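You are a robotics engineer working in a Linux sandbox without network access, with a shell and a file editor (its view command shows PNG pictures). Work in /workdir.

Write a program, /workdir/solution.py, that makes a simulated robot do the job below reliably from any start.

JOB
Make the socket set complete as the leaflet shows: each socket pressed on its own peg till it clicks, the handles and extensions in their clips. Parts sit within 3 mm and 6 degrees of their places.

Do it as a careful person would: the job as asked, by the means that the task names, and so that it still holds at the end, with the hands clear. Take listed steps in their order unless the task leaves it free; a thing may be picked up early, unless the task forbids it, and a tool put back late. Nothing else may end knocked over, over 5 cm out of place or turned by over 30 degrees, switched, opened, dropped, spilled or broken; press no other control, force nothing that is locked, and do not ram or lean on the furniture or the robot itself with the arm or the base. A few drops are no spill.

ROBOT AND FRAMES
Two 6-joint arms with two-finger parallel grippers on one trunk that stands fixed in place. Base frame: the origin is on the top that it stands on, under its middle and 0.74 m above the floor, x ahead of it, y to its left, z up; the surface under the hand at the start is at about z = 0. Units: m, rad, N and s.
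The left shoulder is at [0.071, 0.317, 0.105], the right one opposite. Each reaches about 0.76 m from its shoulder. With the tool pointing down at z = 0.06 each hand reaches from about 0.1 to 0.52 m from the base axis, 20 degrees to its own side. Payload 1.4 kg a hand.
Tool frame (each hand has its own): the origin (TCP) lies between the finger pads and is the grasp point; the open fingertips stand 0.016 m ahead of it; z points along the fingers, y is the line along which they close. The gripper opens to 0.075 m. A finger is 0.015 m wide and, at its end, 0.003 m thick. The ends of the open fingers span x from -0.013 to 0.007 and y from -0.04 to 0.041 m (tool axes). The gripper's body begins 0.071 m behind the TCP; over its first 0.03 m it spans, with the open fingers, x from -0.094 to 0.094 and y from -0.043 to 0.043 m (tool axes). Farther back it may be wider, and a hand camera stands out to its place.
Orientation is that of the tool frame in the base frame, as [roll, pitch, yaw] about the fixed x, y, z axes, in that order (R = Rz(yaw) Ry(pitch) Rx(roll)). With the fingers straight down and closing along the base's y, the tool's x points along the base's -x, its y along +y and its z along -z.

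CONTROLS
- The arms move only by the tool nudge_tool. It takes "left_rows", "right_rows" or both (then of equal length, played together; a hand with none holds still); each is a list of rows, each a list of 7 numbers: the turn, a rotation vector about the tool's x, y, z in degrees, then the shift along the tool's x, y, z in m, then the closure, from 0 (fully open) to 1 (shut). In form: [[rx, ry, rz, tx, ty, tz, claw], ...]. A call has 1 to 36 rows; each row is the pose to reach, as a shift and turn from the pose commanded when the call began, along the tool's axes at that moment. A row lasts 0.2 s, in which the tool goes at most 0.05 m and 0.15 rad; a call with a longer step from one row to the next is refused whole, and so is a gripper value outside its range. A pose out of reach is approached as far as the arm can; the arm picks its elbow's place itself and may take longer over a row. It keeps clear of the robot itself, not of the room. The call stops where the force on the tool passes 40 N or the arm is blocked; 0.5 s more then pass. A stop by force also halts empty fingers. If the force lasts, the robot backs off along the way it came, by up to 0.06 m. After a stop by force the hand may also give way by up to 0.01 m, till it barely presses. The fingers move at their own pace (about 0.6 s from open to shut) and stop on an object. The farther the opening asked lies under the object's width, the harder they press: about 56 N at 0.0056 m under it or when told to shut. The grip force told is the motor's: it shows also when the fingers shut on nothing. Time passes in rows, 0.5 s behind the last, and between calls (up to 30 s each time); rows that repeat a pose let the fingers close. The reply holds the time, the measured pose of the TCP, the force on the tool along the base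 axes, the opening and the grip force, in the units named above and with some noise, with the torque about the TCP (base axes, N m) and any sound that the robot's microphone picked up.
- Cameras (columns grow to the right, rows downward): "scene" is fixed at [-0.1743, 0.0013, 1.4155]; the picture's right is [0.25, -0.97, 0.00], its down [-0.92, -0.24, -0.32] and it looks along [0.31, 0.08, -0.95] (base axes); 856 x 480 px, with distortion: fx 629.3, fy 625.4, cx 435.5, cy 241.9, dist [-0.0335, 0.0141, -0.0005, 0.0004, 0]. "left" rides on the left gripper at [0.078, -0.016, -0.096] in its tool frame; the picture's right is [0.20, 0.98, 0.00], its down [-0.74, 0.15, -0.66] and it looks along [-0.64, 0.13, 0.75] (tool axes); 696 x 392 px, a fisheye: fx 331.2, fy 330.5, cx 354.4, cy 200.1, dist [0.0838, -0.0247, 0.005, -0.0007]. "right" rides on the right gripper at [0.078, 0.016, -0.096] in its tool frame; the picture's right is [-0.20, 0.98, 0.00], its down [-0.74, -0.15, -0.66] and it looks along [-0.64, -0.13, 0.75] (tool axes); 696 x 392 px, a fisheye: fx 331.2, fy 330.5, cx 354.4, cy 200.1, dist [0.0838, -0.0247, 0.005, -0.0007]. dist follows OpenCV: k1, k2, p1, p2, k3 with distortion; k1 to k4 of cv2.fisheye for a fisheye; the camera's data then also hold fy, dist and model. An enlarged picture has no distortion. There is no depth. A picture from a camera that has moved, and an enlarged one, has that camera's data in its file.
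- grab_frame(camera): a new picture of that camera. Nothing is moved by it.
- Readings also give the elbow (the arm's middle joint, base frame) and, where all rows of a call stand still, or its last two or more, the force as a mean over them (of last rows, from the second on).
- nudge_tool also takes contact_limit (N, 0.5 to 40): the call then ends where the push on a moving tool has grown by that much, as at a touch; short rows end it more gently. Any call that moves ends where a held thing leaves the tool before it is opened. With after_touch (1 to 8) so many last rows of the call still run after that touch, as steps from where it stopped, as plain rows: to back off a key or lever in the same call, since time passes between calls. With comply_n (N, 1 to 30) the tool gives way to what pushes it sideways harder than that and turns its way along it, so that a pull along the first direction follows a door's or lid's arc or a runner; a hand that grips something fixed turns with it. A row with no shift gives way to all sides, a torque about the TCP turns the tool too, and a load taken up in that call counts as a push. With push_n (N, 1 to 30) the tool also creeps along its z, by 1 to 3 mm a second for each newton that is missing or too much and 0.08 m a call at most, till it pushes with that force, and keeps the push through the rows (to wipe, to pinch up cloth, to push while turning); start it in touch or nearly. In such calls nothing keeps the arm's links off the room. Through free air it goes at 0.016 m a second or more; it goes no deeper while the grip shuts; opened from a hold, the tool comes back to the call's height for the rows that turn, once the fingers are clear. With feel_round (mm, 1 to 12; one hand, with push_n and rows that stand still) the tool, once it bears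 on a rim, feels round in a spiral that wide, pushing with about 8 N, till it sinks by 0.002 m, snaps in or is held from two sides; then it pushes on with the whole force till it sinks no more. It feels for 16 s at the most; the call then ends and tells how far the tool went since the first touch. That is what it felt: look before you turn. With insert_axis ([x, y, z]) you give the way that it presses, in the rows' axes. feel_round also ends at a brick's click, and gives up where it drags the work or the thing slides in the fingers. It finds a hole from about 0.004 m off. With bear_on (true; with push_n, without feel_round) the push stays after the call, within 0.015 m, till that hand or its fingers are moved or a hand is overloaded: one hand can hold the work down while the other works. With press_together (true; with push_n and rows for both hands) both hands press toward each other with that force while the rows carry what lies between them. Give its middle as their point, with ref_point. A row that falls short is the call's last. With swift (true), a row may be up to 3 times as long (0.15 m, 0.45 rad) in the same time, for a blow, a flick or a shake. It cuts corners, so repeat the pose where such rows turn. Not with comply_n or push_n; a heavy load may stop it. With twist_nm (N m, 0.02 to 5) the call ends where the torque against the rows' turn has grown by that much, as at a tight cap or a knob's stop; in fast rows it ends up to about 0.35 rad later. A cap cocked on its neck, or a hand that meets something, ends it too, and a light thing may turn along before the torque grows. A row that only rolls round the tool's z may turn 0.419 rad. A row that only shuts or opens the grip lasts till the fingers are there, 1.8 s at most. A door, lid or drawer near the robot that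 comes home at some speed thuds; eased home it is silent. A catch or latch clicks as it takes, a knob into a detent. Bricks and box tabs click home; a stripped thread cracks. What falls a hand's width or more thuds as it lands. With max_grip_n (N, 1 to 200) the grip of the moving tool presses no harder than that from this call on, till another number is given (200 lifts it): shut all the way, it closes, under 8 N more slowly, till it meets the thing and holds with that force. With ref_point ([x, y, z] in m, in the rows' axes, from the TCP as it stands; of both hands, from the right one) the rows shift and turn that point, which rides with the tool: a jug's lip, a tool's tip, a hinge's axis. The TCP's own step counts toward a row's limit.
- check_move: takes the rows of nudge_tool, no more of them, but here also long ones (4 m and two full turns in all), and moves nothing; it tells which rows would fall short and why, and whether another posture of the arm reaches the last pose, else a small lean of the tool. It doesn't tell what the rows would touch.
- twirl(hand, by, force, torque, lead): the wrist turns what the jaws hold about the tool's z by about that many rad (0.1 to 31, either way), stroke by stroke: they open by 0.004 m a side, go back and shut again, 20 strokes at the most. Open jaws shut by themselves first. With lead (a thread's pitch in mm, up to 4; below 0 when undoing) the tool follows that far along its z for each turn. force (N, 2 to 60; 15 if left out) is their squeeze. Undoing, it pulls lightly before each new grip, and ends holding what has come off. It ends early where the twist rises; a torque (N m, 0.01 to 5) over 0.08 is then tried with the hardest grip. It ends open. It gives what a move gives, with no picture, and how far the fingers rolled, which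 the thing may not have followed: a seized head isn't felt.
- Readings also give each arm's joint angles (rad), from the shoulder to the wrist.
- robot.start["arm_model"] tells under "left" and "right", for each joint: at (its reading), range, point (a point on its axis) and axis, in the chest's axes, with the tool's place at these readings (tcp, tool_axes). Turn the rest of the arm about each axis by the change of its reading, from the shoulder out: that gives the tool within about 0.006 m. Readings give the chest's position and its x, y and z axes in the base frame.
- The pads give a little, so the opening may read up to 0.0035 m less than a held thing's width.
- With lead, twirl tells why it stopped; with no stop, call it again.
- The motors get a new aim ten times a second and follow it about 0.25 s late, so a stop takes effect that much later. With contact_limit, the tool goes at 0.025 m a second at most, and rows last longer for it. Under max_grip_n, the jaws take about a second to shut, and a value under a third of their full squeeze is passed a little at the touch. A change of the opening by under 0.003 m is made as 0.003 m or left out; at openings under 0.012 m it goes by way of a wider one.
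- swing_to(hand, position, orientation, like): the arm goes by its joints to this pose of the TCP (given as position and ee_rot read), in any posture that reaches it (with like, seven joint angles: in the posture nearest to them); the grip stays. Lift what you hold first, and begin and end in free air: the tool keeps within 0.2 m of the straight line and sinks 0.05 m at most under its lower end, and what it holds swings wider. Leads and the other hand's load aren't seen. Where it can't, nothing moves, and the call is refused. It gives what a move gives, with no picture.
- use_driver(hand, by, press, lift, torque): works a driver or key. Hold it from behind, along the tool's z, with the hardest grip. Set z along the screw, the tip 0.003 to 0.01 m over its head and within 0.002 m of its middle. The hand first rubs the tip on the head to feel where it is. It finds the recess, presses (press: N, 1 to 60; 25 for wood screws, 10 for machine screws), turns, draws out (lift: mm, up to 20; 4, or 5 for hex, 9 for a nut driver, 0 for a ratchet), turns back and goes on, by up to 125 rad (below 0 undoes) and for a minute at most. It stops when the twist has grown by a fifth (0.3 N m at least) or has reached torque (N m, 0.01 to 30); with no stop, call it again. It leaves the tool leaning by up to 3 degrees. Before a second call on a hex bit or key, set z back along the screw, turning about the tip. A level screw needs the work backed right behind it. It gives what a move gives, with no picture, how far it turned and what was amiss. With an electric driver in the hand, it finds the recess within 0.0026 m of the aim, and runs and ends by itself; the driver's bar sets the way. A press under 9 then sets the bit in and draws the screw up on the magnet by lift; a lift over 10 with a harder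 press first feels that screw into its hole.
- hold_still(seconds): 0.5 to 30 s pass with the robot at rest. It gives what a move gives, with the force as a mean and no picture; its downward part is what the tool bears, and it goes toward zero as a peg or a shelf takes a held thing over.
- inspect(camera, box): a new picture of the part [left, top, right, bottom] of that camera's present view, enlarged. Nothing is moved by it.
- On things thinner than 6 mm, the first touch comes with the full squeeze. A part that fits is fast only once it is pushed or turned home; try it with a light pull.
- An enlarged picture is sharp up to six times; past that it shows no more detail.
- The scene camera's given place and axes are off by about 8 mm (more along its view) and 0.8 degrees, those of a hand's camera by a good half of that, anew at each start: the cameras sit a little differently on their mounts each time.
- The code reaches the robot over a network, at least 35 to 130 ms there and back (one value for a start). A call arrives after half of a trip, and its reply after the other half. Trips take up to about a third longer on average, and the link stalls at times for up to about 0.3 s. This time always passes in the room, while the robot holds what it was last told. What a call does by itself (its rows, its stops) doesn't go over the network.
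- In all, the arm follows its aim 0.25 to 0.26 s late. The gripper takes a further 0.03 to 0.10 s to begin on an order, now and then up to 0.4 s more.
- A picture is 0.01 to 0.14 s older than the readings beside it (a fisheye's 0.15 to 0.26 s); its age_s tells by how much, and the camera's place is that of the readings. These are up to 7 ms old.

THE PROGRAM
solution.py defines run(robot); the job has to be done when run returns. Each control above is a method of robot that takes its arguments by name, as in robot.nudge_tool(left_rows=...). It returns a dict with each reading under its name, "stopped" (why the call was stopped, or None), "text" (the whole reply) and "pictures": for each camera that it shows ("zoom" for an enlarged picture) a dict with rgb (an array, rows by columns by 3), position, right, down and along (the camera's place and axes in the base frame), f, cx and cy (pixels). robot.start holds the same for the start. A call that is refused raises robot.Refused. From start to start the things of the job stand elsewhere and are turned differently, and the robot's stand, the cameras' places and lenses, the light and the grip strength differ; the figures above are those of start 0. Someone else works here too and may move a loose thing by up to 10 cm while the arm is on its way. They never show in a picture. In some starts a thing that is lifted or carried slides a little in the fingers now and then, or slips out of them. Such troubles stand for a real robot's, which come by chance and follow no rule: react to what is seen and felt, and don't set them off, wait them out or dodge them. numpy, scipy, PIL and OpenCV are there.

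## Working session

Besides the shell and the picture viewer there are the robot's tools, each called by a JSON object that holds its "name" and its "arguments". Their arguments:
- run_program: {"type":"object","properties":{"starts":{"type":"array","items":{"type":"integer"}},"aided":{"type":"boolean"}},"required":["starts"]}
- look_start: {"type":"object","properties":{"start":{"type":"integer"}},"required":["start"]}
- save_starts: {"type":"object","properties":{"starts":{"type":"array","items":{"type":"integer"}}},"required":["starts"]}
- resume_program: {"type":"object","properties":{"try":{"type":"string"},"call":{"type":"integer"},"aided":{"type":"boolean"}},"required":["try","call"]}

Start 0 reads:
time: 0.0
left_position: [0.2131, 0.6205, 0.1112]
left_ee_rot: [3.136, -0.007, -3.129]
left_ft_force: [-0.9, 0.0, 0.5]
left_ft_torque: [0.02, 0.0, -0.01]
left_gripper_width: 0.075
left_grasp_force: 0.0
left_joint angles: [-1.016, 0.407, 0.0, 1.389, 1.344, 1.58, -1.004]
left_elbow: [0.1253, 0.4059, 0.348]
right_position: [0.3975, -0.2944, 0.1248]
right_ee_rot: [3.131, -0.01, 3.138]
right_ft_force: [-0.3, 0.6, 0.4]
right_ft_torque: [0.01, -0.02, 0.03]
right_gripper_width: 0.075
right_grasp_force: 0.0
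right_joint angles: [0.01, 0.44, 0.0, 1.288, 1.424, 1.56, 0.014]
right_elbow: [0.193, -0.299, 0.3441]
chest position: [-0.0, -0.0001, 0.1049]
chest axes: [[1.0, 0.0, 0.0], [0.0, 1.0, 0.0], [0.0, 0.0, 1.0]]
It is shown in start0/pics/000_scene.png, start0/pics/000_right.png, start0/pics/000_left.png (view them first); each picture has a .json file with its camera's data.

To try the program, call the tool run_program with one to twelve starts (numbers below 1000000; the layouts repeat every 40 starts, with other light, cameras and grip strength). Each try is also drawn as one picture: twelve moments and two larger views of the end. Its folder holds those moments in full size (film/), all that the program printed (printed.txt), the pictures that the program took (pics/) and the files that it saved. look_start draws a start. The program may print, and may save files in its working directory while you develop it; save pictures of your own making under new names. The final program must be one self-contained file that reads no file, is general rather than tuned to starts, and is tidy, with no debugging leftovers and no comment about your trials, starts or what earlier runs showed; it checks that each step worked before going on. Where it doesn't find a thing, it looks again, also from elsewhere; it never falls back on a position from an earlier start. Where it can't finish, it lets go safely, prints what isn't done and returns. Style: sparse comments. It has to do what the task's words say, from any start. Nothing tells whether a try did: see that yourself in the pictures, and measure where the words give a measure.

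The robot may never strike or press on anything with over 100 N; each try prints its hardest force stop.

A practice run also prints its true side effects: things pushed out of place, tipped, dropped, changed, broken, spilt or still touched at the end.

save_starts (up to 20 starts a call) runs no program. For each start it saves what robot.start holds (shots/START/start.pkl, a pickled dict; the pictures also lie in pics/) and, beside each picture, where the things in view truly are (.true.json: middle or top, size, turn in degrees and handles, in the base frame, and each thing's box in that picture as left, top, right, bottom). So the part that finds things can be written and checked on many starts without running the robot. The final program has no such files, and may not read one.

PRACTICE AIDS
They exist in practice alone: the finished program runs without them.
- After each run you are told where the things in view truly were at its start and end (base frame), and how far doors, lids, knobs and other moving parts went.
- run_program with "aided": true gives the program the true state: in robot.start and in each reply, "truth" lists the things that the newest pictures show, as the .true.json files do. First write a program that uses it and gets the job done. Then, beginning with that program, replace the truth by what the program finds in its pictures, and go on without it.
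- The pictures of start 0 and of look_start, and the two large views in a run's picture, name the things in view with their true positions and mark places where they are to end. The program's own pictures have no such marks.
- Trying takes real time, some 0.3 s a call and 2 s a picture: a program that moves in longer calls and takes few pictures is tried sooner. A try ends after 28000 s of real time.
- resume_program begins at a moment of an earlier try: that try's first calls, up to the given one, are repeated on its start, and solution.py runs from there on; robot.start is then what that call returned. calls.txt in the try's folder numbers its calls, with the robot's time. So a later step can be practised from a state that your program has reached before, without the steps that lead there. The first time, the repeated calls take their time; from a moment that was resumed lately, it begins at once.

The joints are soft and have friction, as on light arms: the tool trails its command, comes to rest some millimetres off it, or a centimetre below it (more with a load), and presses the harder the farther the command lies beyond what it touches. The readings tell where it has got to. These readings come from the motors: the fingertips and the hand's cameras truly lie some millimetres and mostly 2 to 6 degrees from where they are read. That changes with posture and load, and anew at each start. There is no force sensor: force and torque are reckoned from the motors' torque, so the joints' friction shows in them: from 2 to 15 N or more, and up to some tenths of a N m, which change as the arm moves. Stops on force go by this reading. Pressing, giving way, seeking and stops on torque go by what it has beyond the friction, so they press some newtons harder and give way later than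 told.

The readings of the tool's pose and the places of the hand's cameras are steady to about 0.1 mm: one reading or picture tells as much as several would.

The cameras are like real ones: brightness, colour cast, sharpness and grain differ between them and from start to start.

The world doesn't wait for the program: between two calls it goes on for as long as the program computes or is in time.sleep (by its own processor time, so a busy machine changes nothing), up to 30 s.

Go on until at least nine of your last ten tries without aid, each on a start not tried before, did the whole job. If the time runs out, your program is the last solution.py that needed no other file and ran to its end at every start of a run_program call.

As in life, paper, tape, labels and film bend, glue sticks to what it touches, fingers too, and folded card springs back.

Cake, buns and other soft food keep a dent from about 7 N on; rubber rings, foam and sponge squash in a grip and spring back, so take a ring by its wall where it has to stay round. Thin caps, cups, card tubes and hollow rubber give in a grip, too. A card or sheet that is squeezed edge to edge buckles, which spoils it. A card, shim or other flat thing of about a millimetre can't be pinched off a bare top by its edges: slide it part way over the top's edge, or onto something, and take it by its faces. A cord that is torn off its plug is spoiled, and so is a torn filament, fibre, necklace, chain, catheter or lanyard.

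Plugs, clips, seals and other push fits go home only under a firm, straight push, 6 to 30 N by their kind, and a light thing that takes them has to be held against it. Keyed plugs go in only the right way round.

```bash
cd /workdir; ls -laR . | head -50; cat start0/pics/*.json; nproc; free -g; python3 -V; python3 -c "import cv2, scipy, numpy; print(cv2.__version__, scipy.__version__, numpy.__version__)"
```

```text
.:
total 16
drwxr-xr-x  4 agent agent 4096 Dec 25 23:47 .
drwxr-xr-x 22 root  root  4096 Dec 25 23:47 ..
drwxr-xr-x  2 agent agent 4096 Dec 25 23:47 pics
drwxr-xr-x  3 agent agent 4096 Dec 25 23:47 start0

./pics:
total 8
drwxr-xr-x 2 agent agent 4096 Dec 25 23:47 .
drwxr-xr-x 4 agent agent 4096 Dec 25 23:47 ..

./start0:
total 12
drwxr-xr-x 3 agent agent 4096 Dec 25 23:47 .
drwxr-xr-x 4 agent agent 4096 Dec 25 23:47 ..
drwxr-xr-x 2 agent agent 4096 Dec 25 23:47 pics

./start0/pics:
total 1304
drwxr-xr-x 2 agent agent   4096 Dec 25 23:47 .
drwxr-xr-x 3 agent agent   4096 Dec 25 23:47 ..
-rw-r--r-- 1 agent agent    273 Jan  1  1970 000_left.json
-rw-r--r-- 1 agent agent 387918 Jan  1  1970 000_left.png
-rw-r--r-- 1 agent agent    276 Jan  1  1970 000_right.json
-rw-r--r-- 1 agent agent 371019 Jan  1  1970 000_right.png
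-rw-r--r-- 1 agent agent    278 Jan  1  1970 000_scene.json
-rw-r--r-- 1 agent agent 550475 Jan  1  1970 000_scene.png
{"position": [0.1355, 0.6028, 0.2088], "right": [-0.2152, 0.9766, 0.0046], "down": [0.7408, 0.1601, 0.6523], "along": [0.6363, 0.1438, -0.7579], "f": 331.2, "cx": 354.4, "cy": 200.1, "fy": 330.5, "dist": [0.0838, -0.0247, 0.005, -0.0007], "model": "fisheye", "age_s": 0.22}{"position": [0.3196, -0.2789, 0.2221], "right": [0.2078, 0.9782, 0.0052], "down": [0.7445, -0.1617, 0.6478], "along": [0.6344, -0.1307, -0.7619], "f": 331.2, "cx": 354.4, "cy": 200.1, "fy": 330.5, "dist": [0.0838, -0.0247, 0.005, -0.0007], "model": "fisheye", "age_s": 0.223}{"position": [-0.1743, 0.0013, 1.4155], "right": [0.2497, -0.9683, 0.0], "down": [-0.9162, -0.2362, -0.3235], "along": [0.3133, 0.0808, -0.9462], "f": 629.3, "cx": 435.5, "cy": 241.9, "fy": 625.4, "dist": [-0.0335, 0.0141, -0.0005, 0.0004, 0], "model": "radial", "age_s": 0.068}2
               total        used        free      shared  buff/cache   available
Mem:               3           0           3           0           0           3
Swap:              0           0           0
Python 3.13.15
4.12.0 1.16.1 2.3.5
```

View /workdir/start0/pics/000_scene.png

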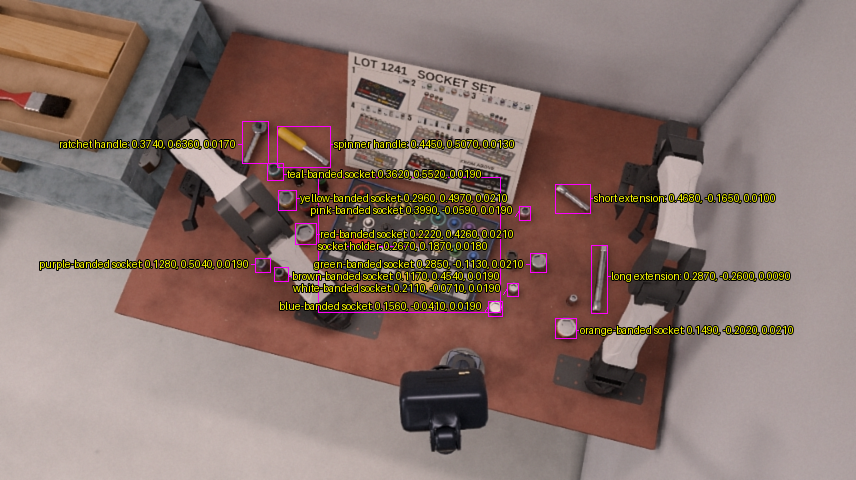

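View /workdir/start0/pics/000_right.png

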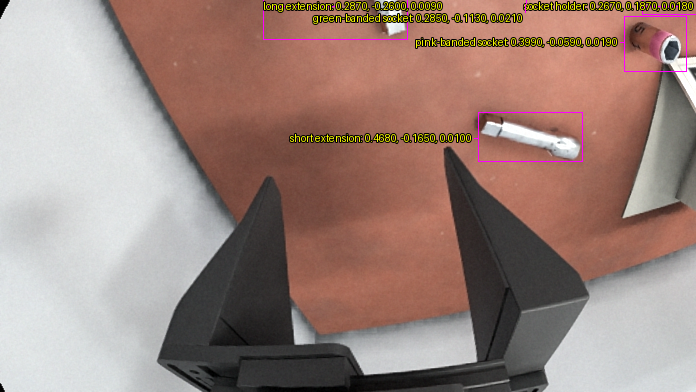

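View /workdir/start0/pics/000_left.png

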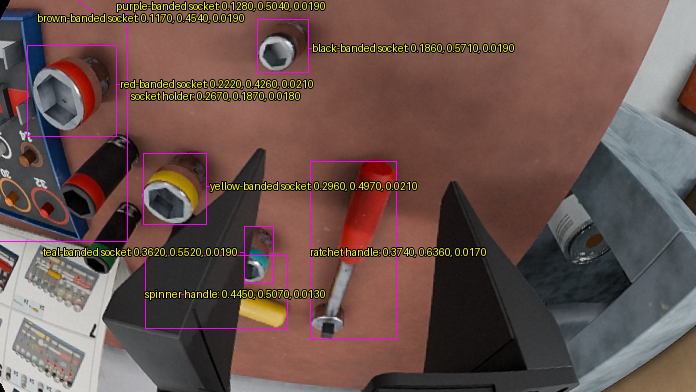

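{"name": "save_starts", "arguments": {"starts": [0,1,2,3,4,5,6,7,8,9,10,11,12,13,14,15,16,17,18,19]}}

```text
shots/0: start.pkl, pics/000_scene.true.json, pics/000_right.true.json, pics/000_left.true.json
shots/1: start.pkl, pics/000_scene.true.json, pics/000_right.true.json, pics/000_left.true.json
shots/2: start.pkl, pics/000_scene.true.json, pics/000_right.true.json, pics/000_left.true.json
shots/3: start.pkl, pics/000_scene.true.json, pics/000_right.true.json, pics/000_left.true.json
shots/4: start.pkl, pics/000_scene.true.json, pics/000_right.true.json, pics/000_left.true.json
shots/5: start.pkl, pics/000_scene.true.json, pics/000_right.true.json, pics/000_left.true.json
shots/6: start.pkl, pics/000_scene.true.json, pics/000_right.true.json, pics/000_left.true.json
shots/7: start.pkl, pics/000_scene.true.json, pics/000_right.true.json, pics/000_left.true.json
shots/8: start.pkl, pics/000_scene.true.json, pics/000_right.true.json, pics/000_left.true.json
shots/9: start.pkl, pics/000_scene.true.json, pics/000_right.true.json, pics/000_left.true.json
shots/10: start.pkl, pics/000_scene.true.json, pics/000_right.true.json, pics/000_left.true.json
shots/11: start.pkl, pics/000_scene.true.json, pics/000_right.true.json, pics/000_left.true.json
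shots/12: start.pkl, pics/000_scene.true.json, pics/000_right.true.json, pics/000_left.true.json
shots/13: start.pkl, pics/000_scene.true.json, pics/000_right.true.json, pics/000_left.true.json
shots/14: start.pkl, pics/000_scene.true.json, pics/000_right.true.json, pics/000_left.true.json
shots/15: start.pkl, pics/000_scene.true.json, pics/000_right.true.json, pics/000_left.true.json
shots/16: start.pkl, pics/000_scene.true.json, pics/000_right.true.json, pics/000_left.true.json
shots/17: start.pkl, pics/000_scene.true.json, pics/000_right.true.json, pics/000_left.true.json
shots/18: start.pkl, pics/000_scene.true.json, pics/000_right.true.json, pics/000_left.true.json
shots/19: start.pkl, pics/000_scene.true.json, pics/000_right.true.json, pics/000_left.true.json
```

{"name": "look_start", "arguments": {"start": 1}}

```text
time: 0.0
left_position: [0.3977, 0.2944, 0.1173]
left_ee_rot: [-3.131, -0.004, -3.138]
left_ft_force: [-0.5, 0.4, -0.5]
left_ft_torque: [0.0, -0.03, 0.02]
left_gripper_width: 0.075
left_grasp_force: 0.1
left_joint angles: [0.009, 0.433, 0.0, 1.328, 1.386, 1.56, 0.014]
left_elbow: [0.191, 0.299, 0.345]
right_position: [0.3985, -0.2942, 0.1251]
right_ee_rot: [3.129, -0.007, 3.136]
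right_ft_force: [-0.5, 0.6, -0.5]
right_ft_torque: [0.02, -0.03, 0.02]
right_gripper_width: 0.075
right_grasp_force: 0.0
right_joint angles: [0.01, 0.442, 0.0, 1.285, 1.422, 1.559, 0.016]
right_elbow: [0.1929, -0.299, 0.3439]
chest position: [-0.0, 0.0001, 0.1052]
chest axes: [[1.0, 0.0, 0.0], [0.0, 1.0, 0.0], [0.0, 0.0, 1.0]]
pictures: runs/002_start1/pics/000_scene.png, runs/002_start1/pics/000_right.png, runs/002_start1/pics/000_left.png
```

```bash
cd /workdir; ls -R shots/0 runs; cat shots/0/pics/000_scene.true.json; python3 -c "
import pickle
s=pickle.load(open('shots/0/start.pkl','rb'))
for k,v in s.items():
    if k=='pictures':
        for c,p in v.items(): print(c,{a:(b if a!='rgb' else b.shape) for a,b in p.items()})
    else: print(k,v)
"
```

```text
runs:
002_start1

runs/002_start1:
pics

runs/002_start1/pics:
000_left.json
000_left.png
000_right.json
000_right.png
000_scene.json
000_scene.png

shots/0:
pics
start.pkl

shots/0/pics:
000_left.json
000_left.png
000_left.true.json
000_right.json
000_right.png
000_right.true.json
000_scene.json
000_scene.png
000_scene.true.json
{"time_s": 0.0, "things": [{"name": "socket holder", "centre": [0.267, 0.187, 0.018], "size": [0.37, 0.224, 0.035], "yaw": -95.0, "tilt": 0, "foot_top_z": [0.0, 0.035], "box": [318, 177, 500, 312]}, {"name": "ratchet handle", "centre": [0.374, 0.636, 0.017], "size": [0.23, 0.036, 0.036], "yaw": -2.0, "tilt": 1, "foot_top_z": [-0.004, 0.037], "box": [242, 121, 268, 163]}, {"name": "short extension", "centre": [0.468, -0.165, 0.01], "size": [0.09, 0.022, 0.022], "yaw": -117.0, "tilt": 15, "foot_top_z": [-0.006, 0.025], "box": [555, 184, 590, 213]}, {"name": "long extension", "centre": [0.287, -0.26, 0.009], "size": [0.16, 0.022, 0.022], "yaw": 2.0, "tilt": 15, "foot_top_z": [-0.006, 0.024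], "box": [591, 245, 607, 313]}, {"name": "spinner handle", "centre": [0.445, 0.507, 0.013], "size": [0.16, 0.026, 0.026], "yaw": -113.0, "tilt": 15, "foot_top_z": [-0.003, 0.029], "box": [277, 126, 330, 167]}, {"name": "red-banded socket", "centre": [0.222, 0.426, 0.021], "size": [0.044, 0.044, 0.042], "yaw": -90.0, "tilt": 0, "foot_top_z": [0.0, 0.042], "box": [295, 223, 316, 244]}, {"name": "orange-banded socket", "centre": [0.149, -0.202, 0.021], "size": [0.042, 0.042, 0.042], "yaw": 10.0, "tilt": 0, "foot_top_z": [0.0, 0.042], "box": [555, 318, 576, 338]}, {"name": "yellow-banded socket", "centre": [0.296, 0.497, 0.021], "size": [0.038, 0.038, 0.042], "yaw": 79.0, "tilt": 0, "foot_top_z": [0.0, 0.042], "box": [278, 190, 296, 210]}, {"name": "green-banded socket", "centre": [0.285, -0.113, 0.021], "size": [0.034, 0.034, 0.042], "yaw": 86.0, "tilt": 0, "foot_top_z": [0.0, 0.042], "box": [530, 253, 546, 272]}, {"name": "teal-banded socket", "centre": [0.362, 0.552, 0.019], "size": [0.031, 0.031, 0.038], "yaw": -141.0, "tilt": 0, "foot_top_z": [0.0, 0.038], "box": [267, 163, 283, 180]}, {"name": "blue-banded socket", "centre": [0.156, -0.041, 0.019], "size": [0.027, 0.027, 0.038], "yaw": -64.0, "tilt": 0, "foot_top_z": [0.0, 0.038], "box": [488, 301, 502, 316]}, {"name": "purple-banded socket", "centre": [0.128, 0.504, 0.019], "size": [0.025, 0.025, 0.038], "yaw": -39.0, "tilt": 0, "foot_top_z": [0.0, 0.038], "box": [255, 258, 270, 272]}, {"name": "pink-banded socket", "centre": [0.399, -0.059, 0.019], "size": [0.022, 0.022, 0.038], "yaw": 177.0, "tilt": 0, "foot_top_z": [0.0, 0.038], "box": [519, 206, 530, 220]}, {"name": "brown-banded socket", "centre": [0.117, 0.454, 0.019], "size": [0.022, 0.022, 0.038], "yaw": -64.0, "tilt": 0, "foot_top_z": [0.0, 0.038], "box": [274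, 267, 288, 281]}, {"name": "white-banded socket", "centre": [0.211, -0.071, 0.019], "size": [0.022, 0.022, 0.038], "yaw": -86.0, "tilt": 0, "foot_top_z": [0.0, 0.038], "box": [507, 283, 518, 296]}, {"name": "black-banded socket", "centre": [0.186, 0.571, 0.019], "size": [0.022, 0.022, 0.038], "yaw": 136.0, "tilt": 0, "foot_top_z": [0.0, 0.038]}]}stopped None
text time: 0.0
left_position: [0.2131, 0.6205, 0.1112]
left_ee_rot: [3.136, -0.007, -3.129]
left_ft_force: [-0.9, 0.0, 0.5]
left_ft_torque: [0.02, 0.0, -0.01]
left_gripper_width: 0.075
left_grasp_force: 0.0
left_joint angles: [-1.016, 0.407, 0.0, 1.389, 1.344, 1.58, -1.004]
left_elbow: [0.1253, 0.4059, 0.348]
right_position: [0.3975, -0.2944, 0.1248]
right_ee_rot: [3.131, -0.01, 3.138]
right_ft_force: [-0.3, 0.6, 0.4]
right_ft_torque: [0.01, -0.02, 0.03]
right_gripper_width: 0.075
right_grasp_force: 0.0
right_joint angles: [0.01, 0.44, 0.0, 1.288, 1.424, 1.56, 0.014]
right_elbow: [0.193, -0.299, 0.3441]
chest position: [-0.0, -0.0001, 0.1049]
chest axes: [[1.0, 0.0, 0.0], [0.0, 1.0, 0.0], [0.0, 0.0, 1.0]]
time 0.0
left_position [0.2131, 0.6205, 0.1112]
left_ee_rot [3.136, -0.007, -3.129]
left_ft_force [-0.9, 0.0, 0.5]
left_ft_torque [0.02, 0.0, -0.01]
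left_gripper_width 0.075
left_grasp_force 0.0
left_joint angles [-1.016, 0.407, 0.0, 1.389, 1.344, 1.58, -1.004]
left_elbow [0.1253, 0.4059, 0.348]
right_position [0.3975, -0.2944, 0.1248]
right_ee_rot [3.131, -0.01, 3.138]
right_ft_force [-0.3, 0.6, 0.4]
right_ft_torque [0.01, -0.02, 0.03]
right_gripper_width 0.075
right_grasp_force 0.0
right_joint angles [0.01, 0.44, 0.0, 1.288, 1.424, 1.56, 0.014]
right_elbow [0.193, -0.299, 0.3441]
chest position [-0.0, -0.0001, 0.1049]
chest axes [[1.0, 0.0, 0.0], [0.0, 1.0, 0.0], [0.0, 0.0, 1.0]]
scene {'position': array([-1.7430e-01,  1.3000e-03,  1.4155e+00]), 'right': array([ 0.2497, -0.9683,  0.    ]), 'down': array([-0.9162, -0.2362, -0.3235]), 'along': array([ 0.3133,  0.0808, -0.9462]), 'f': 629.3, 'cx': 435.5, 'cy': 241.9, 'fy': 625.4, 'dist': array([-0.0335,  0.0141, -0.0005,  0.0004,  0.    ]), 'model': 'radial', 'age_s': 0.068, 'rgb': (480, 856, 3)}
right {'position': array([ 0.3196, -0.2789,  0.2221]), 'right': array([0.2078, 0.9782, 0.0052]), 'down': array([ 0.7445, -0.1617,  0.6478]), 'along': array([ 0.6344, -0.1307, -0.7619]), 'f': 331.2, 'cx': 354.4, 'cy': 200.1, 'fy': 330.5, 'dist': array([ 0.0838, -0.0247,  0.005 , -0.0007]), 'model': 'fisheye', 'age_s': 0.223, 'rgb': (392, 696, 3)}
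left {'position': array([0.1355, 0.6028, 0.2088]), 'right': array([-0.2152,  0.9766,  0.0046]), 'down': array([0.7408, 0.1601, 0.6523]), 'along': array([ 0.6363,  0.1438, -0.7579]), 'f': 331.2, 'cx': 354.4, 'cy': 200.1, 'fy': 330.5, 'dist': array([ 0.0838, -0.0247,  0.005 , -0.0007]), 'model': 'fisheye', 'age_s': 0.22, 'rgb': (392, 696, 3)}
arm_model {'left': {'at': [-1.01648, 0.40631, 0.0, 1.38998, 1.3446, 1.5797, -1.00374], 'range': [[-2.58309, 3.01942], [-1.53589, 2.05949], [0.0, 0.0], [0.03491, 3.05433], [-1.53589, 1.53589], [0.03491, 3.10669], [-2.05949, 2.05949]], 'point': [[0.06, 0.3, -0.0409], [0.0705, 0.317, 0.0], [0.0705, 0.317, 0.0], [0.1255, 0.4057, 0.2425], [0.2582, 0.6202, 0.2462], [0.279, 0.6538, 0.1723], [0.258, 0.6204, 0.137]], 'axis': [[0.0, 0.0, -1.0], [-0.8503, 0.5263, 0.0], [0.0, 0.0, 0.0], [-0.8503, 0.5263, 0.0], [-0.8503, 0.5263, 0.0], [0.5263, 0.8503, 0.0007], [0.0072, -0.0053, 1.0]], 'slides': [False, False, False, False, False, False, False], 'tcp': [0.213, 0.6205, 0.0063], 'tool_axes': [[-0.9999, -0.0129, 0.0072], [-0.0128, 0.9999, 0.0053], [-0.0072, 0.0053, -1.0]]}, 'right': {'at': [0.0096, 0.4407, 0.0, 1.28735, 1.42419, 1.56102, 0.01396], 'range': [[-2.58309, 3.01942], [-1.53589, 2.05949], [0.0, 0.0], [0.03491, 3.05433], [-1.53589, 1.53589], [0.03491, 3.10669], [-2.05949, 2.05949]], 'point': [[0.06, -0.3, -0.0409], [0.08, -0.2998, 0.0], [0.08, -0.2998, 0.0], [0.1926, -0.2987, 0.2388], [0.444, -0.2963, 0.2597], [0.4827, -0.2959, 0.1853], [0.4428, -0.296, 0.1504]], 'axis': [[0.0, 0.0, 1.0], [-0.0097, 1.0, 0.0], [0.0, 0.0, 0.0], [-0.0097, 1.0, 0.0], [-0.0097, 1.0, 0.0], [-0.9999, -0.0097, 0.0107], [-0.0108, 0.0097, -0.9999]], 'slides': [False, False, False, False, False, False, False], 'tcp': [0.3974, -0.2945, 0.0199], 'tool_axes': [[-0.9999, 0.0043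, 0.0108], [0.0044, 0.9999, 0.0096], [-0.0108, 0.0097, -0.9999]]}}
```

View /workdir/runs/002_start1/pics/000_scene.png

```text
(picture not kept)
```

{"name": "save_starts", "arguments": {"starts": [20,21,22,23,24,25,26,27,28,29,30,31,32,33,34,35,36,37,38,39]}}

```text
shots/20: start.pkl, pics/000_scene.true.json, pics/000_right.true.json, pics/000_left.true.json
shots/21: start.pkl, pics/000_scene.true.json, pics/000_right.true.json, pics/000_left.true.json
shots/22: start.pkl, pics/000_scene.true.json, pics/000_right.true.json, pics/000_left.true.json
shots/23: start.pkl, pics/000_scene.true.json, pics/000_right.true.json, pics/000_left.true.json
shots/24: start.pkl, pics/000_scene.true.json, pics/000_right.true.json, pics/000_left.true.json
shots/25: start.pkl, pics/000_scene.true.json, pics/000_right.true.json, pics/000_left.true.json
shots/26: start.pkl, pics/000_scene.true.json, pics/000_right.true.json, pics/000_left.true.json
shots/27: start.pkl, pics/000_scene.true.json, pics/000_right.true.json, pics/000_left.true.json
shots/28: start.pkl, pics/000_scene.true.json, pics/000_right.true.json, pics/000_left.true.json
shots/29: start.pkl, pics/000_scene.true.json, pics/000_right.true.json, pics/000_left.true.json
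shots/30: start.pkl, pics/000_scene.true.json, pics/000_right.true.json, pics/000_left.true.json
shots/31: start.pkl, pics/000_scene.true.json, pics/000_right.true.json, pics/000_left.true.json
shots/32: start.pkl, pics/000_scene.true.json, pics/000_right.true.json, pics/000_left.true.json
shots/33: start.pkl, pics/000_scene.true.json, pics/000_right.true.json, pics/000_left.true.json
shots/34: start.pkl, pics/000_scene.true.json, pics/000_right.true.json, pics/000_left.true.json
shots/35: start.pkl, pics/000_scene.true.json, pics/000_right.true.json, pics/000_left.true.json
shots/36: start.pkl, pics/000_scene.true.json, pics/000_right.true.json, pics/000_left.true.json
shots/37: start.pkl, pics/000_scene.true.json, pics/000_right.true.json, pics/000_left.true.json
shots/38: start.pkl, pics/000_scene.true.json, pics/000_right.true.json, pics/000_left.true.json
shots/39: start.pkl, pics/000_scene.true.json, pics/000_right.true.json, pics/000_left.true.json
```

```bash
cd /workdir; mkdir -p tmp; cat > tmp/sheet.py <<'E'
import pickle, numpy as np, cv2, json
for b in range(0,40,8):
    ims=[]
    for s in range(b,b+8):
        d=pickle.load(open(f'shots/{s}/start.pkl','rb'))
        im=d['pictures']['scene']['rgb'][:,:,::-1].copy()
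        cv2.putText(im,str(s),(10,30),0,1,(0,255,255),2)
        ims.append(im)
    cv2.imwrite(f'tmp/sheet{b}.png',np.vstack([np.hstack(ims[i:i+2]) for i in range(0,8,2)]))
for s in range(40):
    th={}
    for c in ['scene','left','right']:
        for t in json.load(open(f'shots/{s}/pics/000_{c}.true.json'))['things']: th[t['name']]=t
    h=th['socket holder']
    d=pickle.load(open(f'shots/{s}/start.pkl','rb'))
    print(s,len(th),h['centre'],h['yaw'],h['size'],d['left_position'],d['right_position'],d['pictures']['scene']['position'].round(2), d['pictures']['scene']['f'])
E
python3 tmp/sheet.py
```

```text
0 16 [0.267, 0.187, 0.018] -95.0 [0.37, 0.224, 0.035] [0.2131, 0.6205, 0.1112] [0.3975, -0.2944, 0.1248] [-0.17  0.    1.42] 629.3
1 16 [0.294, -0.106, 0.018] -93.0 [0.37, 0.224, 0.035] [0.3977, 0.2944, 0.1173] [0.3985, -0.2942, 0.1251] [ 0.01 -0.16  1.15] 601.2
2 16 [0.3, -0.267, 0.018] -82.0 [0.37, 0.224, 0.035] [0.3983, 0.2937, 0.1143] [0.3979, -0.2947, 0.1242] [-0.17 -0.29  1.1 ] 629.3
3 16 [0.34, -0.211, 0.018] -91.0 [0.37, 0.224, 0.035] [0.3977, 0.2949, 0.1173] [0.1586, -0.5389, 0.1247] [-0.04 -0.02  1.1 ] 619.1
4 16 [0.287, 0.199, 0.018] -90.0 [0.37, 0.224, 0.035] [0.2204, 0.6152, 0.1104] [0.398, -0.2953, 0.1248] [-0.1  -0.23  0.97] 450.6
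5 16 [0.269, 0.176, 0.018] -91.0 [0.37, 0.224, 0.035] [0.3974, 0.2933, 0.1174] [0.397, -0.2946, 0.125] [-0.23  0.09  1.43] 629.3
6 16 [0.353, -0.017, 0.018] -93.0 [0.37, 0.224, 0.035] [0.3978, 0.2945, 0.117] [0.3978, -0.2947, 0.1248] [-0.22  0.74  1.13] 629.3
7 16 [0.313, -0.025, 0.018] -88.0 [0.37, 0.224, 0.035] [0.3975, 0.294, 0.1073] [0.3985, -0.2944, 0.1279] [-0.03 -0.14  1.13] 629.3
8 16 [0.338, -0.202, 0.018] -92.0 [0.37, 0.224, 0.035] [0.3978, 0.2941, 0.1109] [0.3984, -0.2943, 0.1236] [-0.15 -0.06  1.41] 629.3
9 16 [0.279, 0.181, 0.018] -87.0 [0.37, 0.224, 0.035] [0.1955, 0.6271, 0.1117] [0.3982, -0.2945, 0.1252] [-0.15  0.21  1.47] 629.3
10 16 [0.345, -0.118, 0.018] -94.0 [0.37, 0.224, 0.035] [0.3975, 0.2948, 0.1182] [0.3983, -0.2939, 0.1249] [-0.12 -0.27  1.11] 503.0
11 16 [0.286, -0.222, 0.018] -90.0 [0.37, 0.224, 0.035] [0.3974, 0.2947, 0.1172] [0.3977, -0.2941, 0.125] [-0.25 -0.22  1.4 ] 629.3
12 16 [0.288, 0.084, 0.018] -87.0 [0.37, 0.224, 0.035] [0.3979, 0.2937, 0.1177] [0.3977, -0.2939, 0.1244] [-0.5   1.14  0.51] 629.3
13 16 [0.339, 0.083, 0.018] -90.0 [0.37, 0.224, 0.035] [0.2419, 0.4916, 0.1037] [0.3977, -0.2945, 0.1241] [0.01 0.06 1.15] 629.3
14 16 [0.342, 0.175, 0.018] -88.0 [0.37, 0.224, 0.035] [0.2152, 0.6175, 0.1102] [0.3969, -0.2949, 0.1253] [ 0.02 -0.02  1.16] 455.7
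15 16 [0.276, -0.224, 0.018] -85.0 [0.37, 0.224, 0.035] [0.3974, 0.2949, 0.117] [0.3978, -0.2949, 0.1245] [-0.45 -0.71  0.52] 625.2
16 16 [0.266, -0.219, 0.018] -93.0 [0.37, 0.224, 0.035] [0.3973, 0.2935, 0.1198] [0.3979, -0.2939, 0.1261] [-0.1   0.38  0.92] 588.5
17 16 [0.315, -0.216, 0.018] -87.0 [0.37, 0.224, 0.035] [0.3976, 0.2941, 0.1168] [0.3983, -0.2939, 0.1245] [-0.17  0.53  1.2 ] 627.5
18 16 [0.289, 0.184, 0.018] -99.0 [0.37, 0.224, 0.035] [0.1705, 0.534, 0.1223] [0.3985, -0.2939, 0.1281] [-0.16  0.36  1.44] 629.3
19 16 [0.303, 0.185, 0.018] -88.0 [0.37, 0.224, 0.035] [0.2112, 0.6217, 0.1092] [0.3987, -0.2943, 0.1244] [ 0.05 -0.08  1.11] 375.9
20 16 [0.331, -0.22, 0.018] -88.0 [0.37, 0.224, 0.035] [0.3977, 0.2942, 0.1062] [0.3978, -0.2948, 0.1246] [-0.23 -0.15  1.42] 629.3
21 16 [0.296, -0.114, 0.018] -91.0 [0.37, 0.224, 0.035] [0.3976, 0.2938, 0.1117] [0.3955, -0.2944, 0.1291] [-0.05 -0.07  1.15] 629.3
22 16 [0.352, -0.122, 0.018] -94.0 [0.37, 0.224, 0.035] [0.3975, 0.2938, 0.1167] [0.3953, -0.2952, 0.128] [-0.12 -0.14  1.43] 629.3
23 16 [0.288, -0.271, 0.018] -83.0 [0.37, 0.224, 0.035] [0.3964, 0.2942, 0.1166] [0.3978, -0.2946, 0.124] [-0.17 -0.02  1.47] 629.3
24 16 [0.359, 0.18, 0.018] -92.0 [0.37, 0.224, 0.035] [0.2224, 0.616, 0.1104] [0.3977, -0.294, 0.1253] [-0.07 -0.21  1.39] 560.6
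25 16 [0.361, -0.21, 0.018] -87.0 [0.37, 0.224, 0.035] [0.3962, 0.2939, 0.1179] [0.1581, -0.5376, 0.1247] [-0.22  0.38  0.82] 551.3
26 16 [0.284, -0.208, 0.018] -91.0 [0.37, 0.224, 0.035] [0.3971, 0.2941, 0.118] [0.1583, -0.5384, 0.1247] [-0.02 -0.41  1.1 ] 494.8
27 16 [0.337, 0.194, 0.018] -92.0 [0.37, 0.224, 0.035] [0.1886, 0.5267, 0.1153] [0.3975, -0.2941, 0.1253] [-0.14  0.42  1.48] 629.3
28 16 [0.287, -0.112, 0.018] -96.0 [0.37, 0.224, 0.035] [0.3979, 0.2938, 0.1165] [0.3976, -0.2947, 0.1246] [0.   0.65 0.86] 439.0
29 16 [0.27, 0.176, 0.018] -84.0 [0.37, 0.224, 0.035] [0.2146, 0.6197, 0.1067] [0.3988, -0.295, 0.1246] [-0.38  0.58  0.74] 590.8
30 16 [0.341, 0.19, 0.018] -93.0 [0.37, 0.224, 0.035] [0.1949, 0.6277, 0.1113] [0.3983, -0.2948, 0.125] [0.02 0.07 1.13] 517.3
31 16 [0.309, -0.232, 0.018] -90.0 [0.37, 0.224, 0.035] [0.3977, 0.2939, 0.1182] [0.1584, -0.538, 0.125] [-0.08 -0.02  0.63] 316.0
32 16 [0.335, 0.181, 0.018] -94.0 [0.37, 0.224, 0.035] [0.223, 0.613, 0.1065] [0.3976, -0.2942, 0.125] [-0.1   0.02  0.62] 308.7
33 16 [0.267, 0.081, 0.018] -85.0 [0.37, 0.224, 0.035] [0.3941, 0.2945, 0.121] [0.3975, -0.2942, 0.1251] [-0.56  1.    0.61] 629.3
34 16 [0.334, 0.094, 0.018] -88.0 [0.37, 0.224, 0.035] [0.3976, 0.294, 0.1152] [0.399, -0.295, 0.1248] [-0.18  0.32  1.4 ] 629.3
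35 16 [0.302, -0.211, 0.018] -95.0 [0.37, 0.224, 0.035] [0.3971, 0.294, 0.1171] [0.3979, -0.2946, 0.125] [ 0.01 -0.01  1.12] 606.9
36 16 [0.319, 0.084, 0.018] -97.0 [0.37, 0.224, 0.035] [0.3968, 0.2943, 0.1174] [0.398, -0.2945, 0.1251] [-0.11  0.01  1.07] 575.1
37 16 [0.265, 0.179, 0.018] -84.0 [0.37, 0.224, 0.035] [0.2175, 0.6181, 0.1107] [0.3975, -0.294, 0.1249] [-0.03  0.07  1.1 ] 629.3
38 16 [0.336, -0.012, 0.018] -86.0 [0.37, 0.224, 0.035] [0.3975, 0.2938, 0.1195] [0.3972, -0.2945, 0.1259] [-0.05 -0.18  1.09] 483.7
39 16 [0.277, 0.181, 0.018] -86.0 [0.37, 0.224, 0.035] [0.223, 0.6164, 0.1097] [0.3977, -0.295, 0.1248] [-0.25  0.64  0.89] 520.0
```

View /workdir/tmp/sheet0.png

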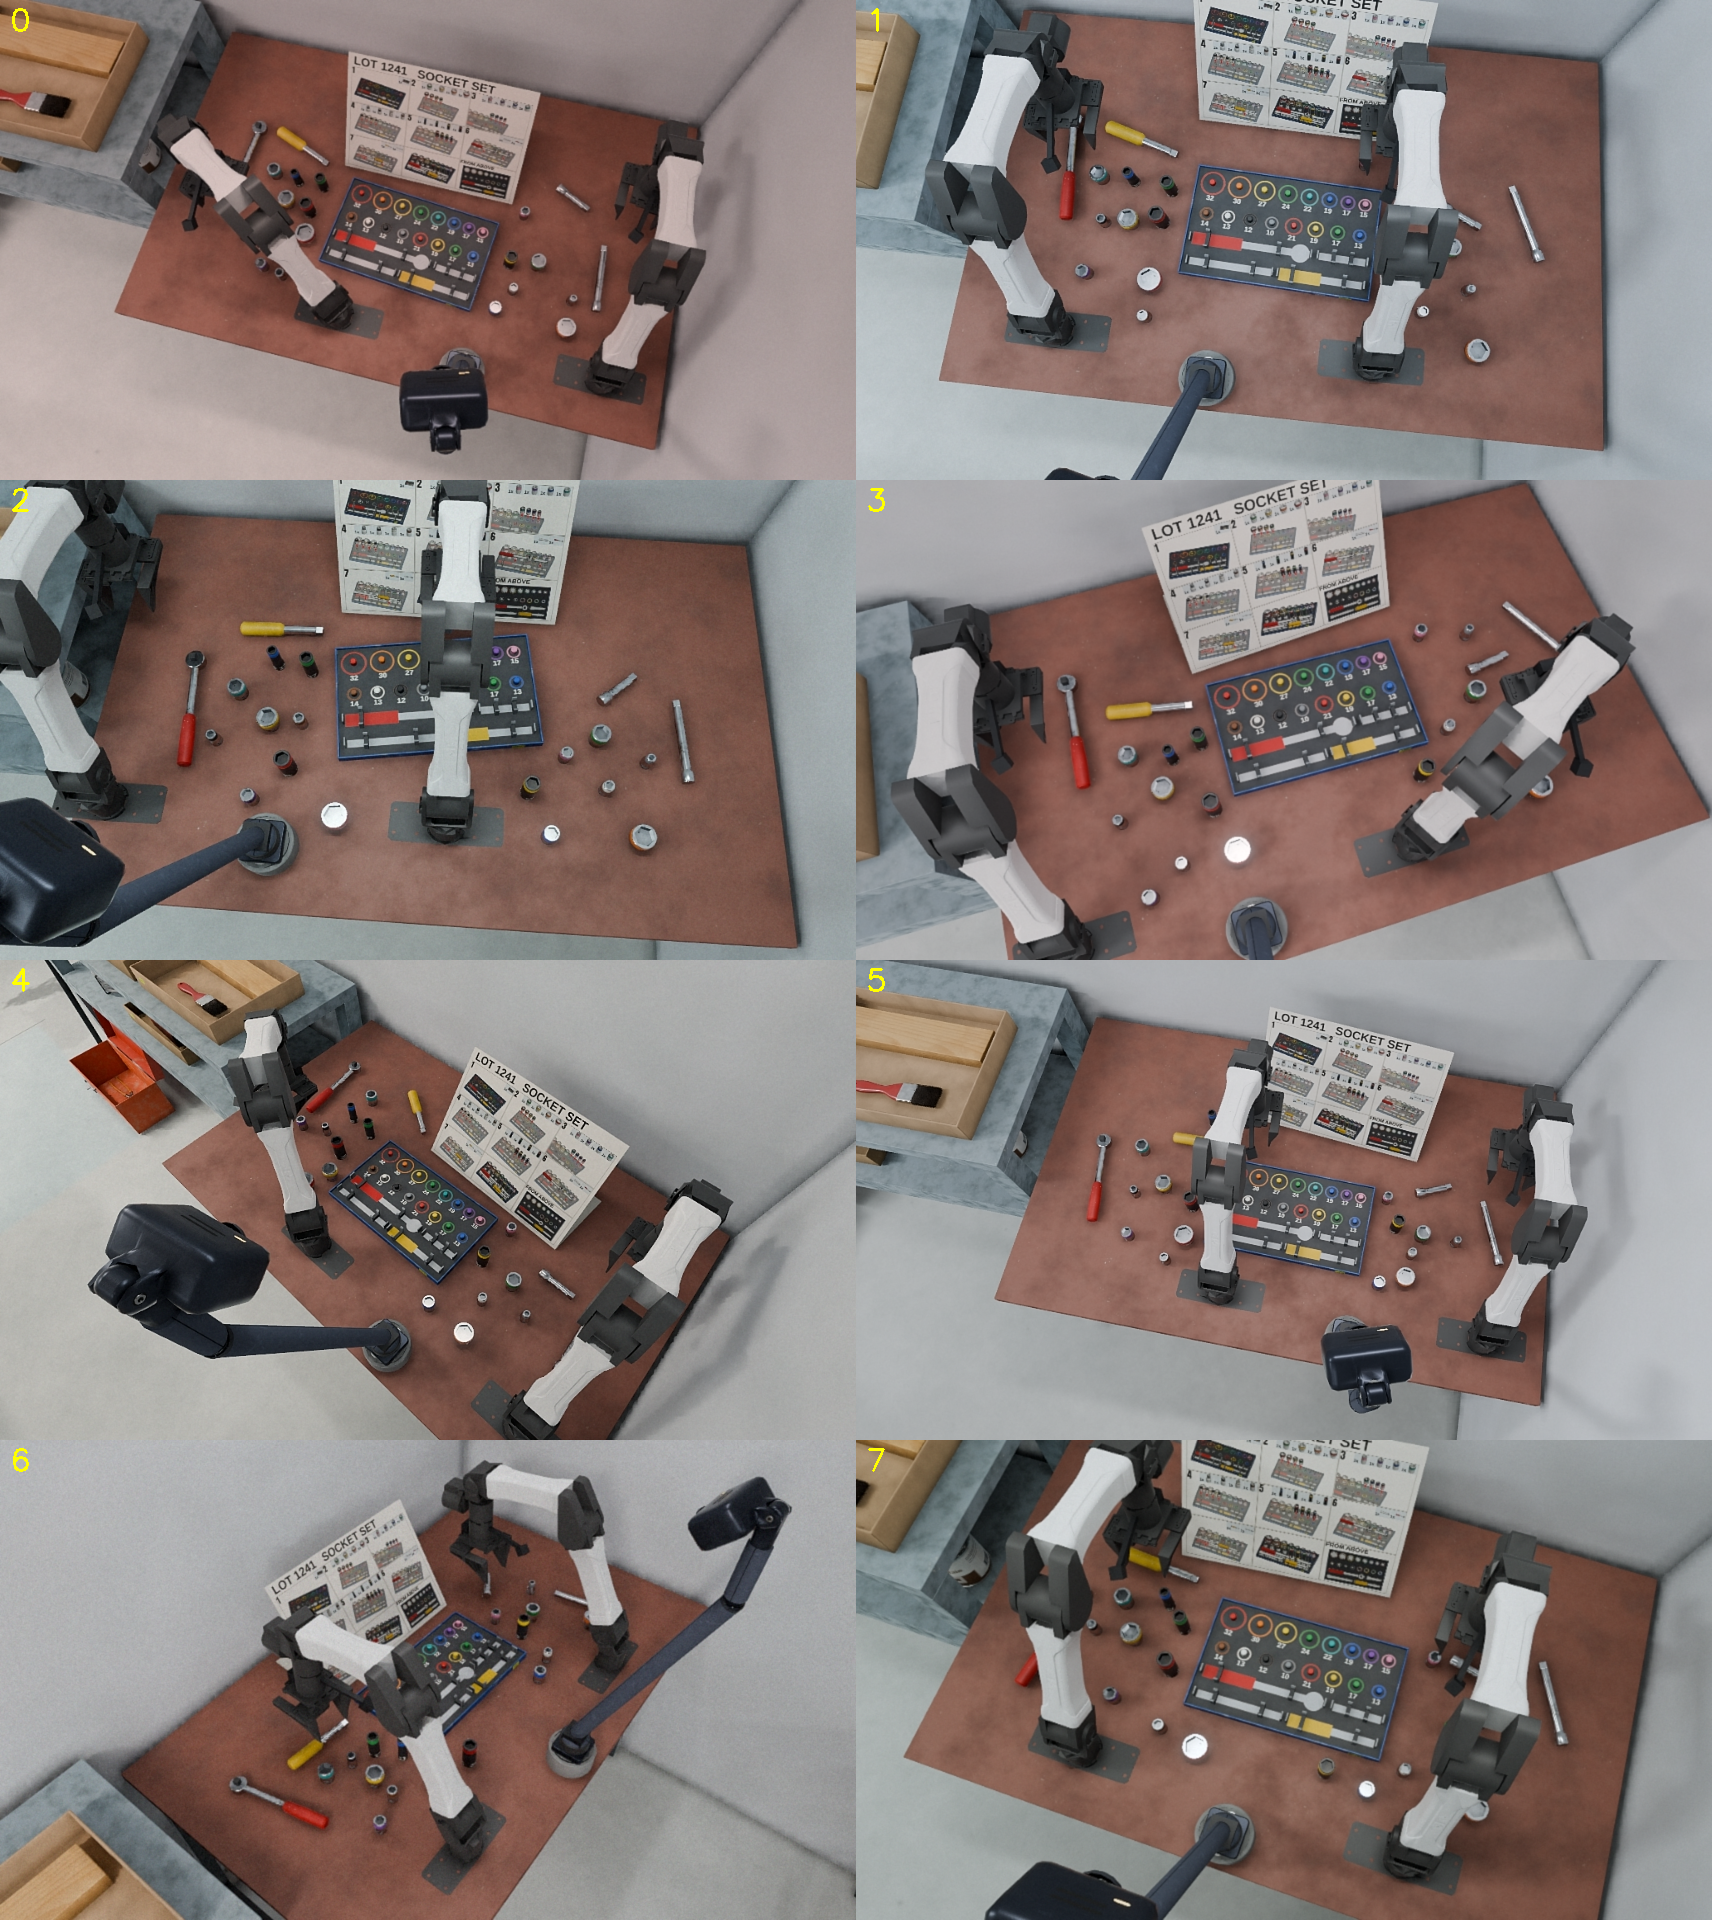

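```bash
cd /workdir; cat > solution.py <<'E'
import numpy as np, cv2, pickle
def run(robot):
    print(robot.start.keys())
    print(robot.start.get('truth'))
    for i,b in enumerate([[1178-856,1440-1440,1430-856,170],[1180-856,0,1310-856,75],[1300-856,0,1430-856,75],[1180-856,60,1310-856,135],[1300-856,60,1430-856,160],[320,150,560,330],[320,150,450,290],[430,170,560,330]]):
        r=robot.inspect(camera='scene',box=b)
        print(r['text'])
        print({k:v for k,v in r['pictures']['zoom'].items() if k!='rgb'}, r['pictures']['zoom']['rgb'].shape)
    print(r.get('truth'))
E
```

```text
(no output)
```

{"name": "run_program", "arguments": {"starts": [7], "aided": true}}

```text
start 7: the program ran to its end; ended at 1 s after 8 calls; force stops 0; side effects: none; picture: runs/004_start7/film.png
truly, at the start (base frame, m): socket holder middle [0.313, -0.025, 0.018], turned -88.0 degrees; ratchet handle middle [0.247, 0.441, 0.017], turned -9.0 degrees; short extension middle [0.427, -0.331, 0.01], turned -104.0 degrees; long extension middle [0.414, -0.486, 0.009], turned 25.0 degrees; spinner handle middle [0.446, 0.301, 0.013], turned -95.0 degrees; red-banded socket middle [0.124, 0.102, 0.021], turned -70.0 degrees; orange-banded socket middle [0.176, -0.391, 0.021], turned -34.0 degrees; yellow-banded socket middle [0.289, 0.294, 0.021], turned 69.0 degrees; green-banded socket middle [0.303, -0.321, 0.021], turned 71.0 degrees; teal-banded socket middle [0.355, 0.34, 0.019], turned -154.0 degrees; blue-banded socket middle [0.149, -0.205, 0.019], turned -126.0 degrees; purple-banded socket middle [0.167, 0.284, 0.019], turned -24.0 degrees; pink-banded socket middle [0.422, -0.255, 0.019], turned 172.0 degrees; brown-banded socket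 middle [0.141, 0.179, 0.019], turned -56.0 degrees; white-banded socket middle [0.204, -0.259, 0.019], turned -46.0 degrees; black-banded socket middle [0.282, 0.372, 0.019], turned 137.0 degrees
truly, at the end (base frame, m): socket holder middle [0.313, -0.025, 0.018], turned -88.0 degrees; ratchet handle middle [0.247, 0.441, 0.017], turned -9.0 degrees; short extension middle [0.427, -0.331, 0.01], turned -104.0 degrees; long extension middle [0.414, -0.486, 0.009], turned 25.0 degrees; spinner handle middle [0.446, 0.301, 0.013], turned -95.0 degrees; red-banded socket middle [0.124, 0.102, 0.021], turned -70.0 degrees; orange-banded socket middle [0.176, -0.391, 0.021], turned -34.0 degrees; yellow-banded socket middle [0.289, 0.294, 0.021], turned 69.0 degrees; green-banded socket middle [0.303, -0.321, 0.021], turned 71.0 degrees; teal-banded socket middle [0.355, 0.34, 0.019], turned -154.0 degrees; blue-banded socket middle [0.149, -0.205, 0.019], turned -126.0 degrees; purple-banded socket middle [0.167, 0.284, 0.019], turned -24.0 degrees; pink-banded socket middle [0.422, -0.255, 0.019], turned 172.0 degrees; brown-banded socket middle [0.141, 0.179, 0.019], turned -56.0 degrees; white-banded socket middle [0.204, -0.259, 0.019], turned -46.0 degrees; black-banded socket middle [0.282, 0.372, 0.019], turned 137.0 degrees
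ong': array([ 0.2897,  0.098 , -0.9521]), 'f': 1869.4, 'cx': 250.8, 'cy': 214.9, 'age_s': 0.106} (479, 856, 3)
[{'name': 'socket holder', 'centre': [0.313, -0.025, 0.018], 'size': [0.37, 0.224, 0.035], 'yaw': -88.0, 'tilt': 0, 'foot_top_z': [0.0, 0.035]}, {'name': 'ratchet handle', 'centre': [0.247, 0.441, 0.017], 'size': [0.23, 0.036, 0.036], 'yaw': -9.0, 'tilt': 1, 'foot_top_z': [-0.004, 0.037]}, {'name': 'short extension', 'centre': [0.427, -0.331, 0.01], 'size': [0.09, 0.022, 0.022], 'yaw': -104.0, 'tilt': 15, 'foot_top_z': [-0.006, 0.025]}, {'name': 'long extension', 'centre': [0.414, -0.486, 0.009], 'size': [0.16, 0.022, 0.022], 'yaw': 25.0, 'tilt': 15, 'foot_top_z': [-0.006, 0.024]}, {'name': 'spinner handle', 'centre': [0.446, 0.301, 0.013], 'size': [0.16, 0.026, 0.026], 'yaw': -95.0, 'tilt': 15, 'foot_top_z': [-0.003, 0.029]}, {'name': 'red-banded socket', 'centre': [0.124, 0.102, 0.021], 'size': [0.044, 0.044, 0.042], 'yaw': -70.0, 'tilt': 0, 'foot_top_z': [0.0, 0.042]}, {'name': 'orange-banded socket', 'centre': [0.176, -0.391, 0.021], 'size': [0.042, 0.042, 0.042], 'yaw': -34.0, 'tilt': 0, 'foot_top_z': [0.0, 0.042]}, {'name': 'yellow-banded socket', 'centre': [0.289, 0.294, 0.021], 'size': [0.038, 0.038, 0.042], 'yaw': 69.0, 'tilt': 0, 'foot_top_z': [0.0, 0.042]}, {'name': 'green-banded socket', 'centre': [0.303, -0.321, 0.021], 'size': [0.034, 0.034, 0.042], 'yaw': 71.0, 'tilt': 0, 'foot_top_z': [0.0, 0.042]}, {'name': 'teal-banded socket', 'centre': [0.355, 0.34, 0.019], 'size': [0.031, 0.031, 0.038], 'yaw': -154.0, 'tilt': 0, 'foot_top_z': [0.0, 0.038]}, {'name': 'blue-banded socket', 'centre': [0.149, -0.205, 0.019], 'size': [0.027, 0.027, 0.038], 'yaw': -126.0, 'tilt': 0, 'foot_top_z': [0.0, 0.038]}, {'name': 'purple-banded socket', 'centre': [0.167, 0.284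, 0.019], 'size': [0.025, 0.025, 0.038], 'yaw': -24.0, 'tilt': 0, 'foot_top_z': [0.0, 0.038]}, {'name': 'pink-banded socket', 'centre': [0.422, -0.255, 0.019], 'size': [0.022, 0.022, 0.038], 'yaw': 172.0, 'tilt': 0, 'foot_top_z': [0.0, 0.038]}, {'name': 'brown-banded socket', 'centre': [0.141, 0.179, 0.019], 'size': [0.022, 0.022, 0.038], 'yaw': -56.0, 'tilt': 0, 'foot_top_z': [0.0, 0.038]}, {'name': 'white-banded socket', 'centre': [0.204, -0.259, 0.019], 'size': [0.022, 0.022, 0.038], 'yaw': -46.0, 'tilt': 0, 'foot_top_z': [0.0, 0.038]}, {'name': 'black-banded socket', 'centre': [0.282, 0.372, 0.019], 'size': [0.022, 0.022, 0.038], 'yaw': 137.0, 'tilt': 0, 'foot_top_z': [0.0, 0.038]}]
```

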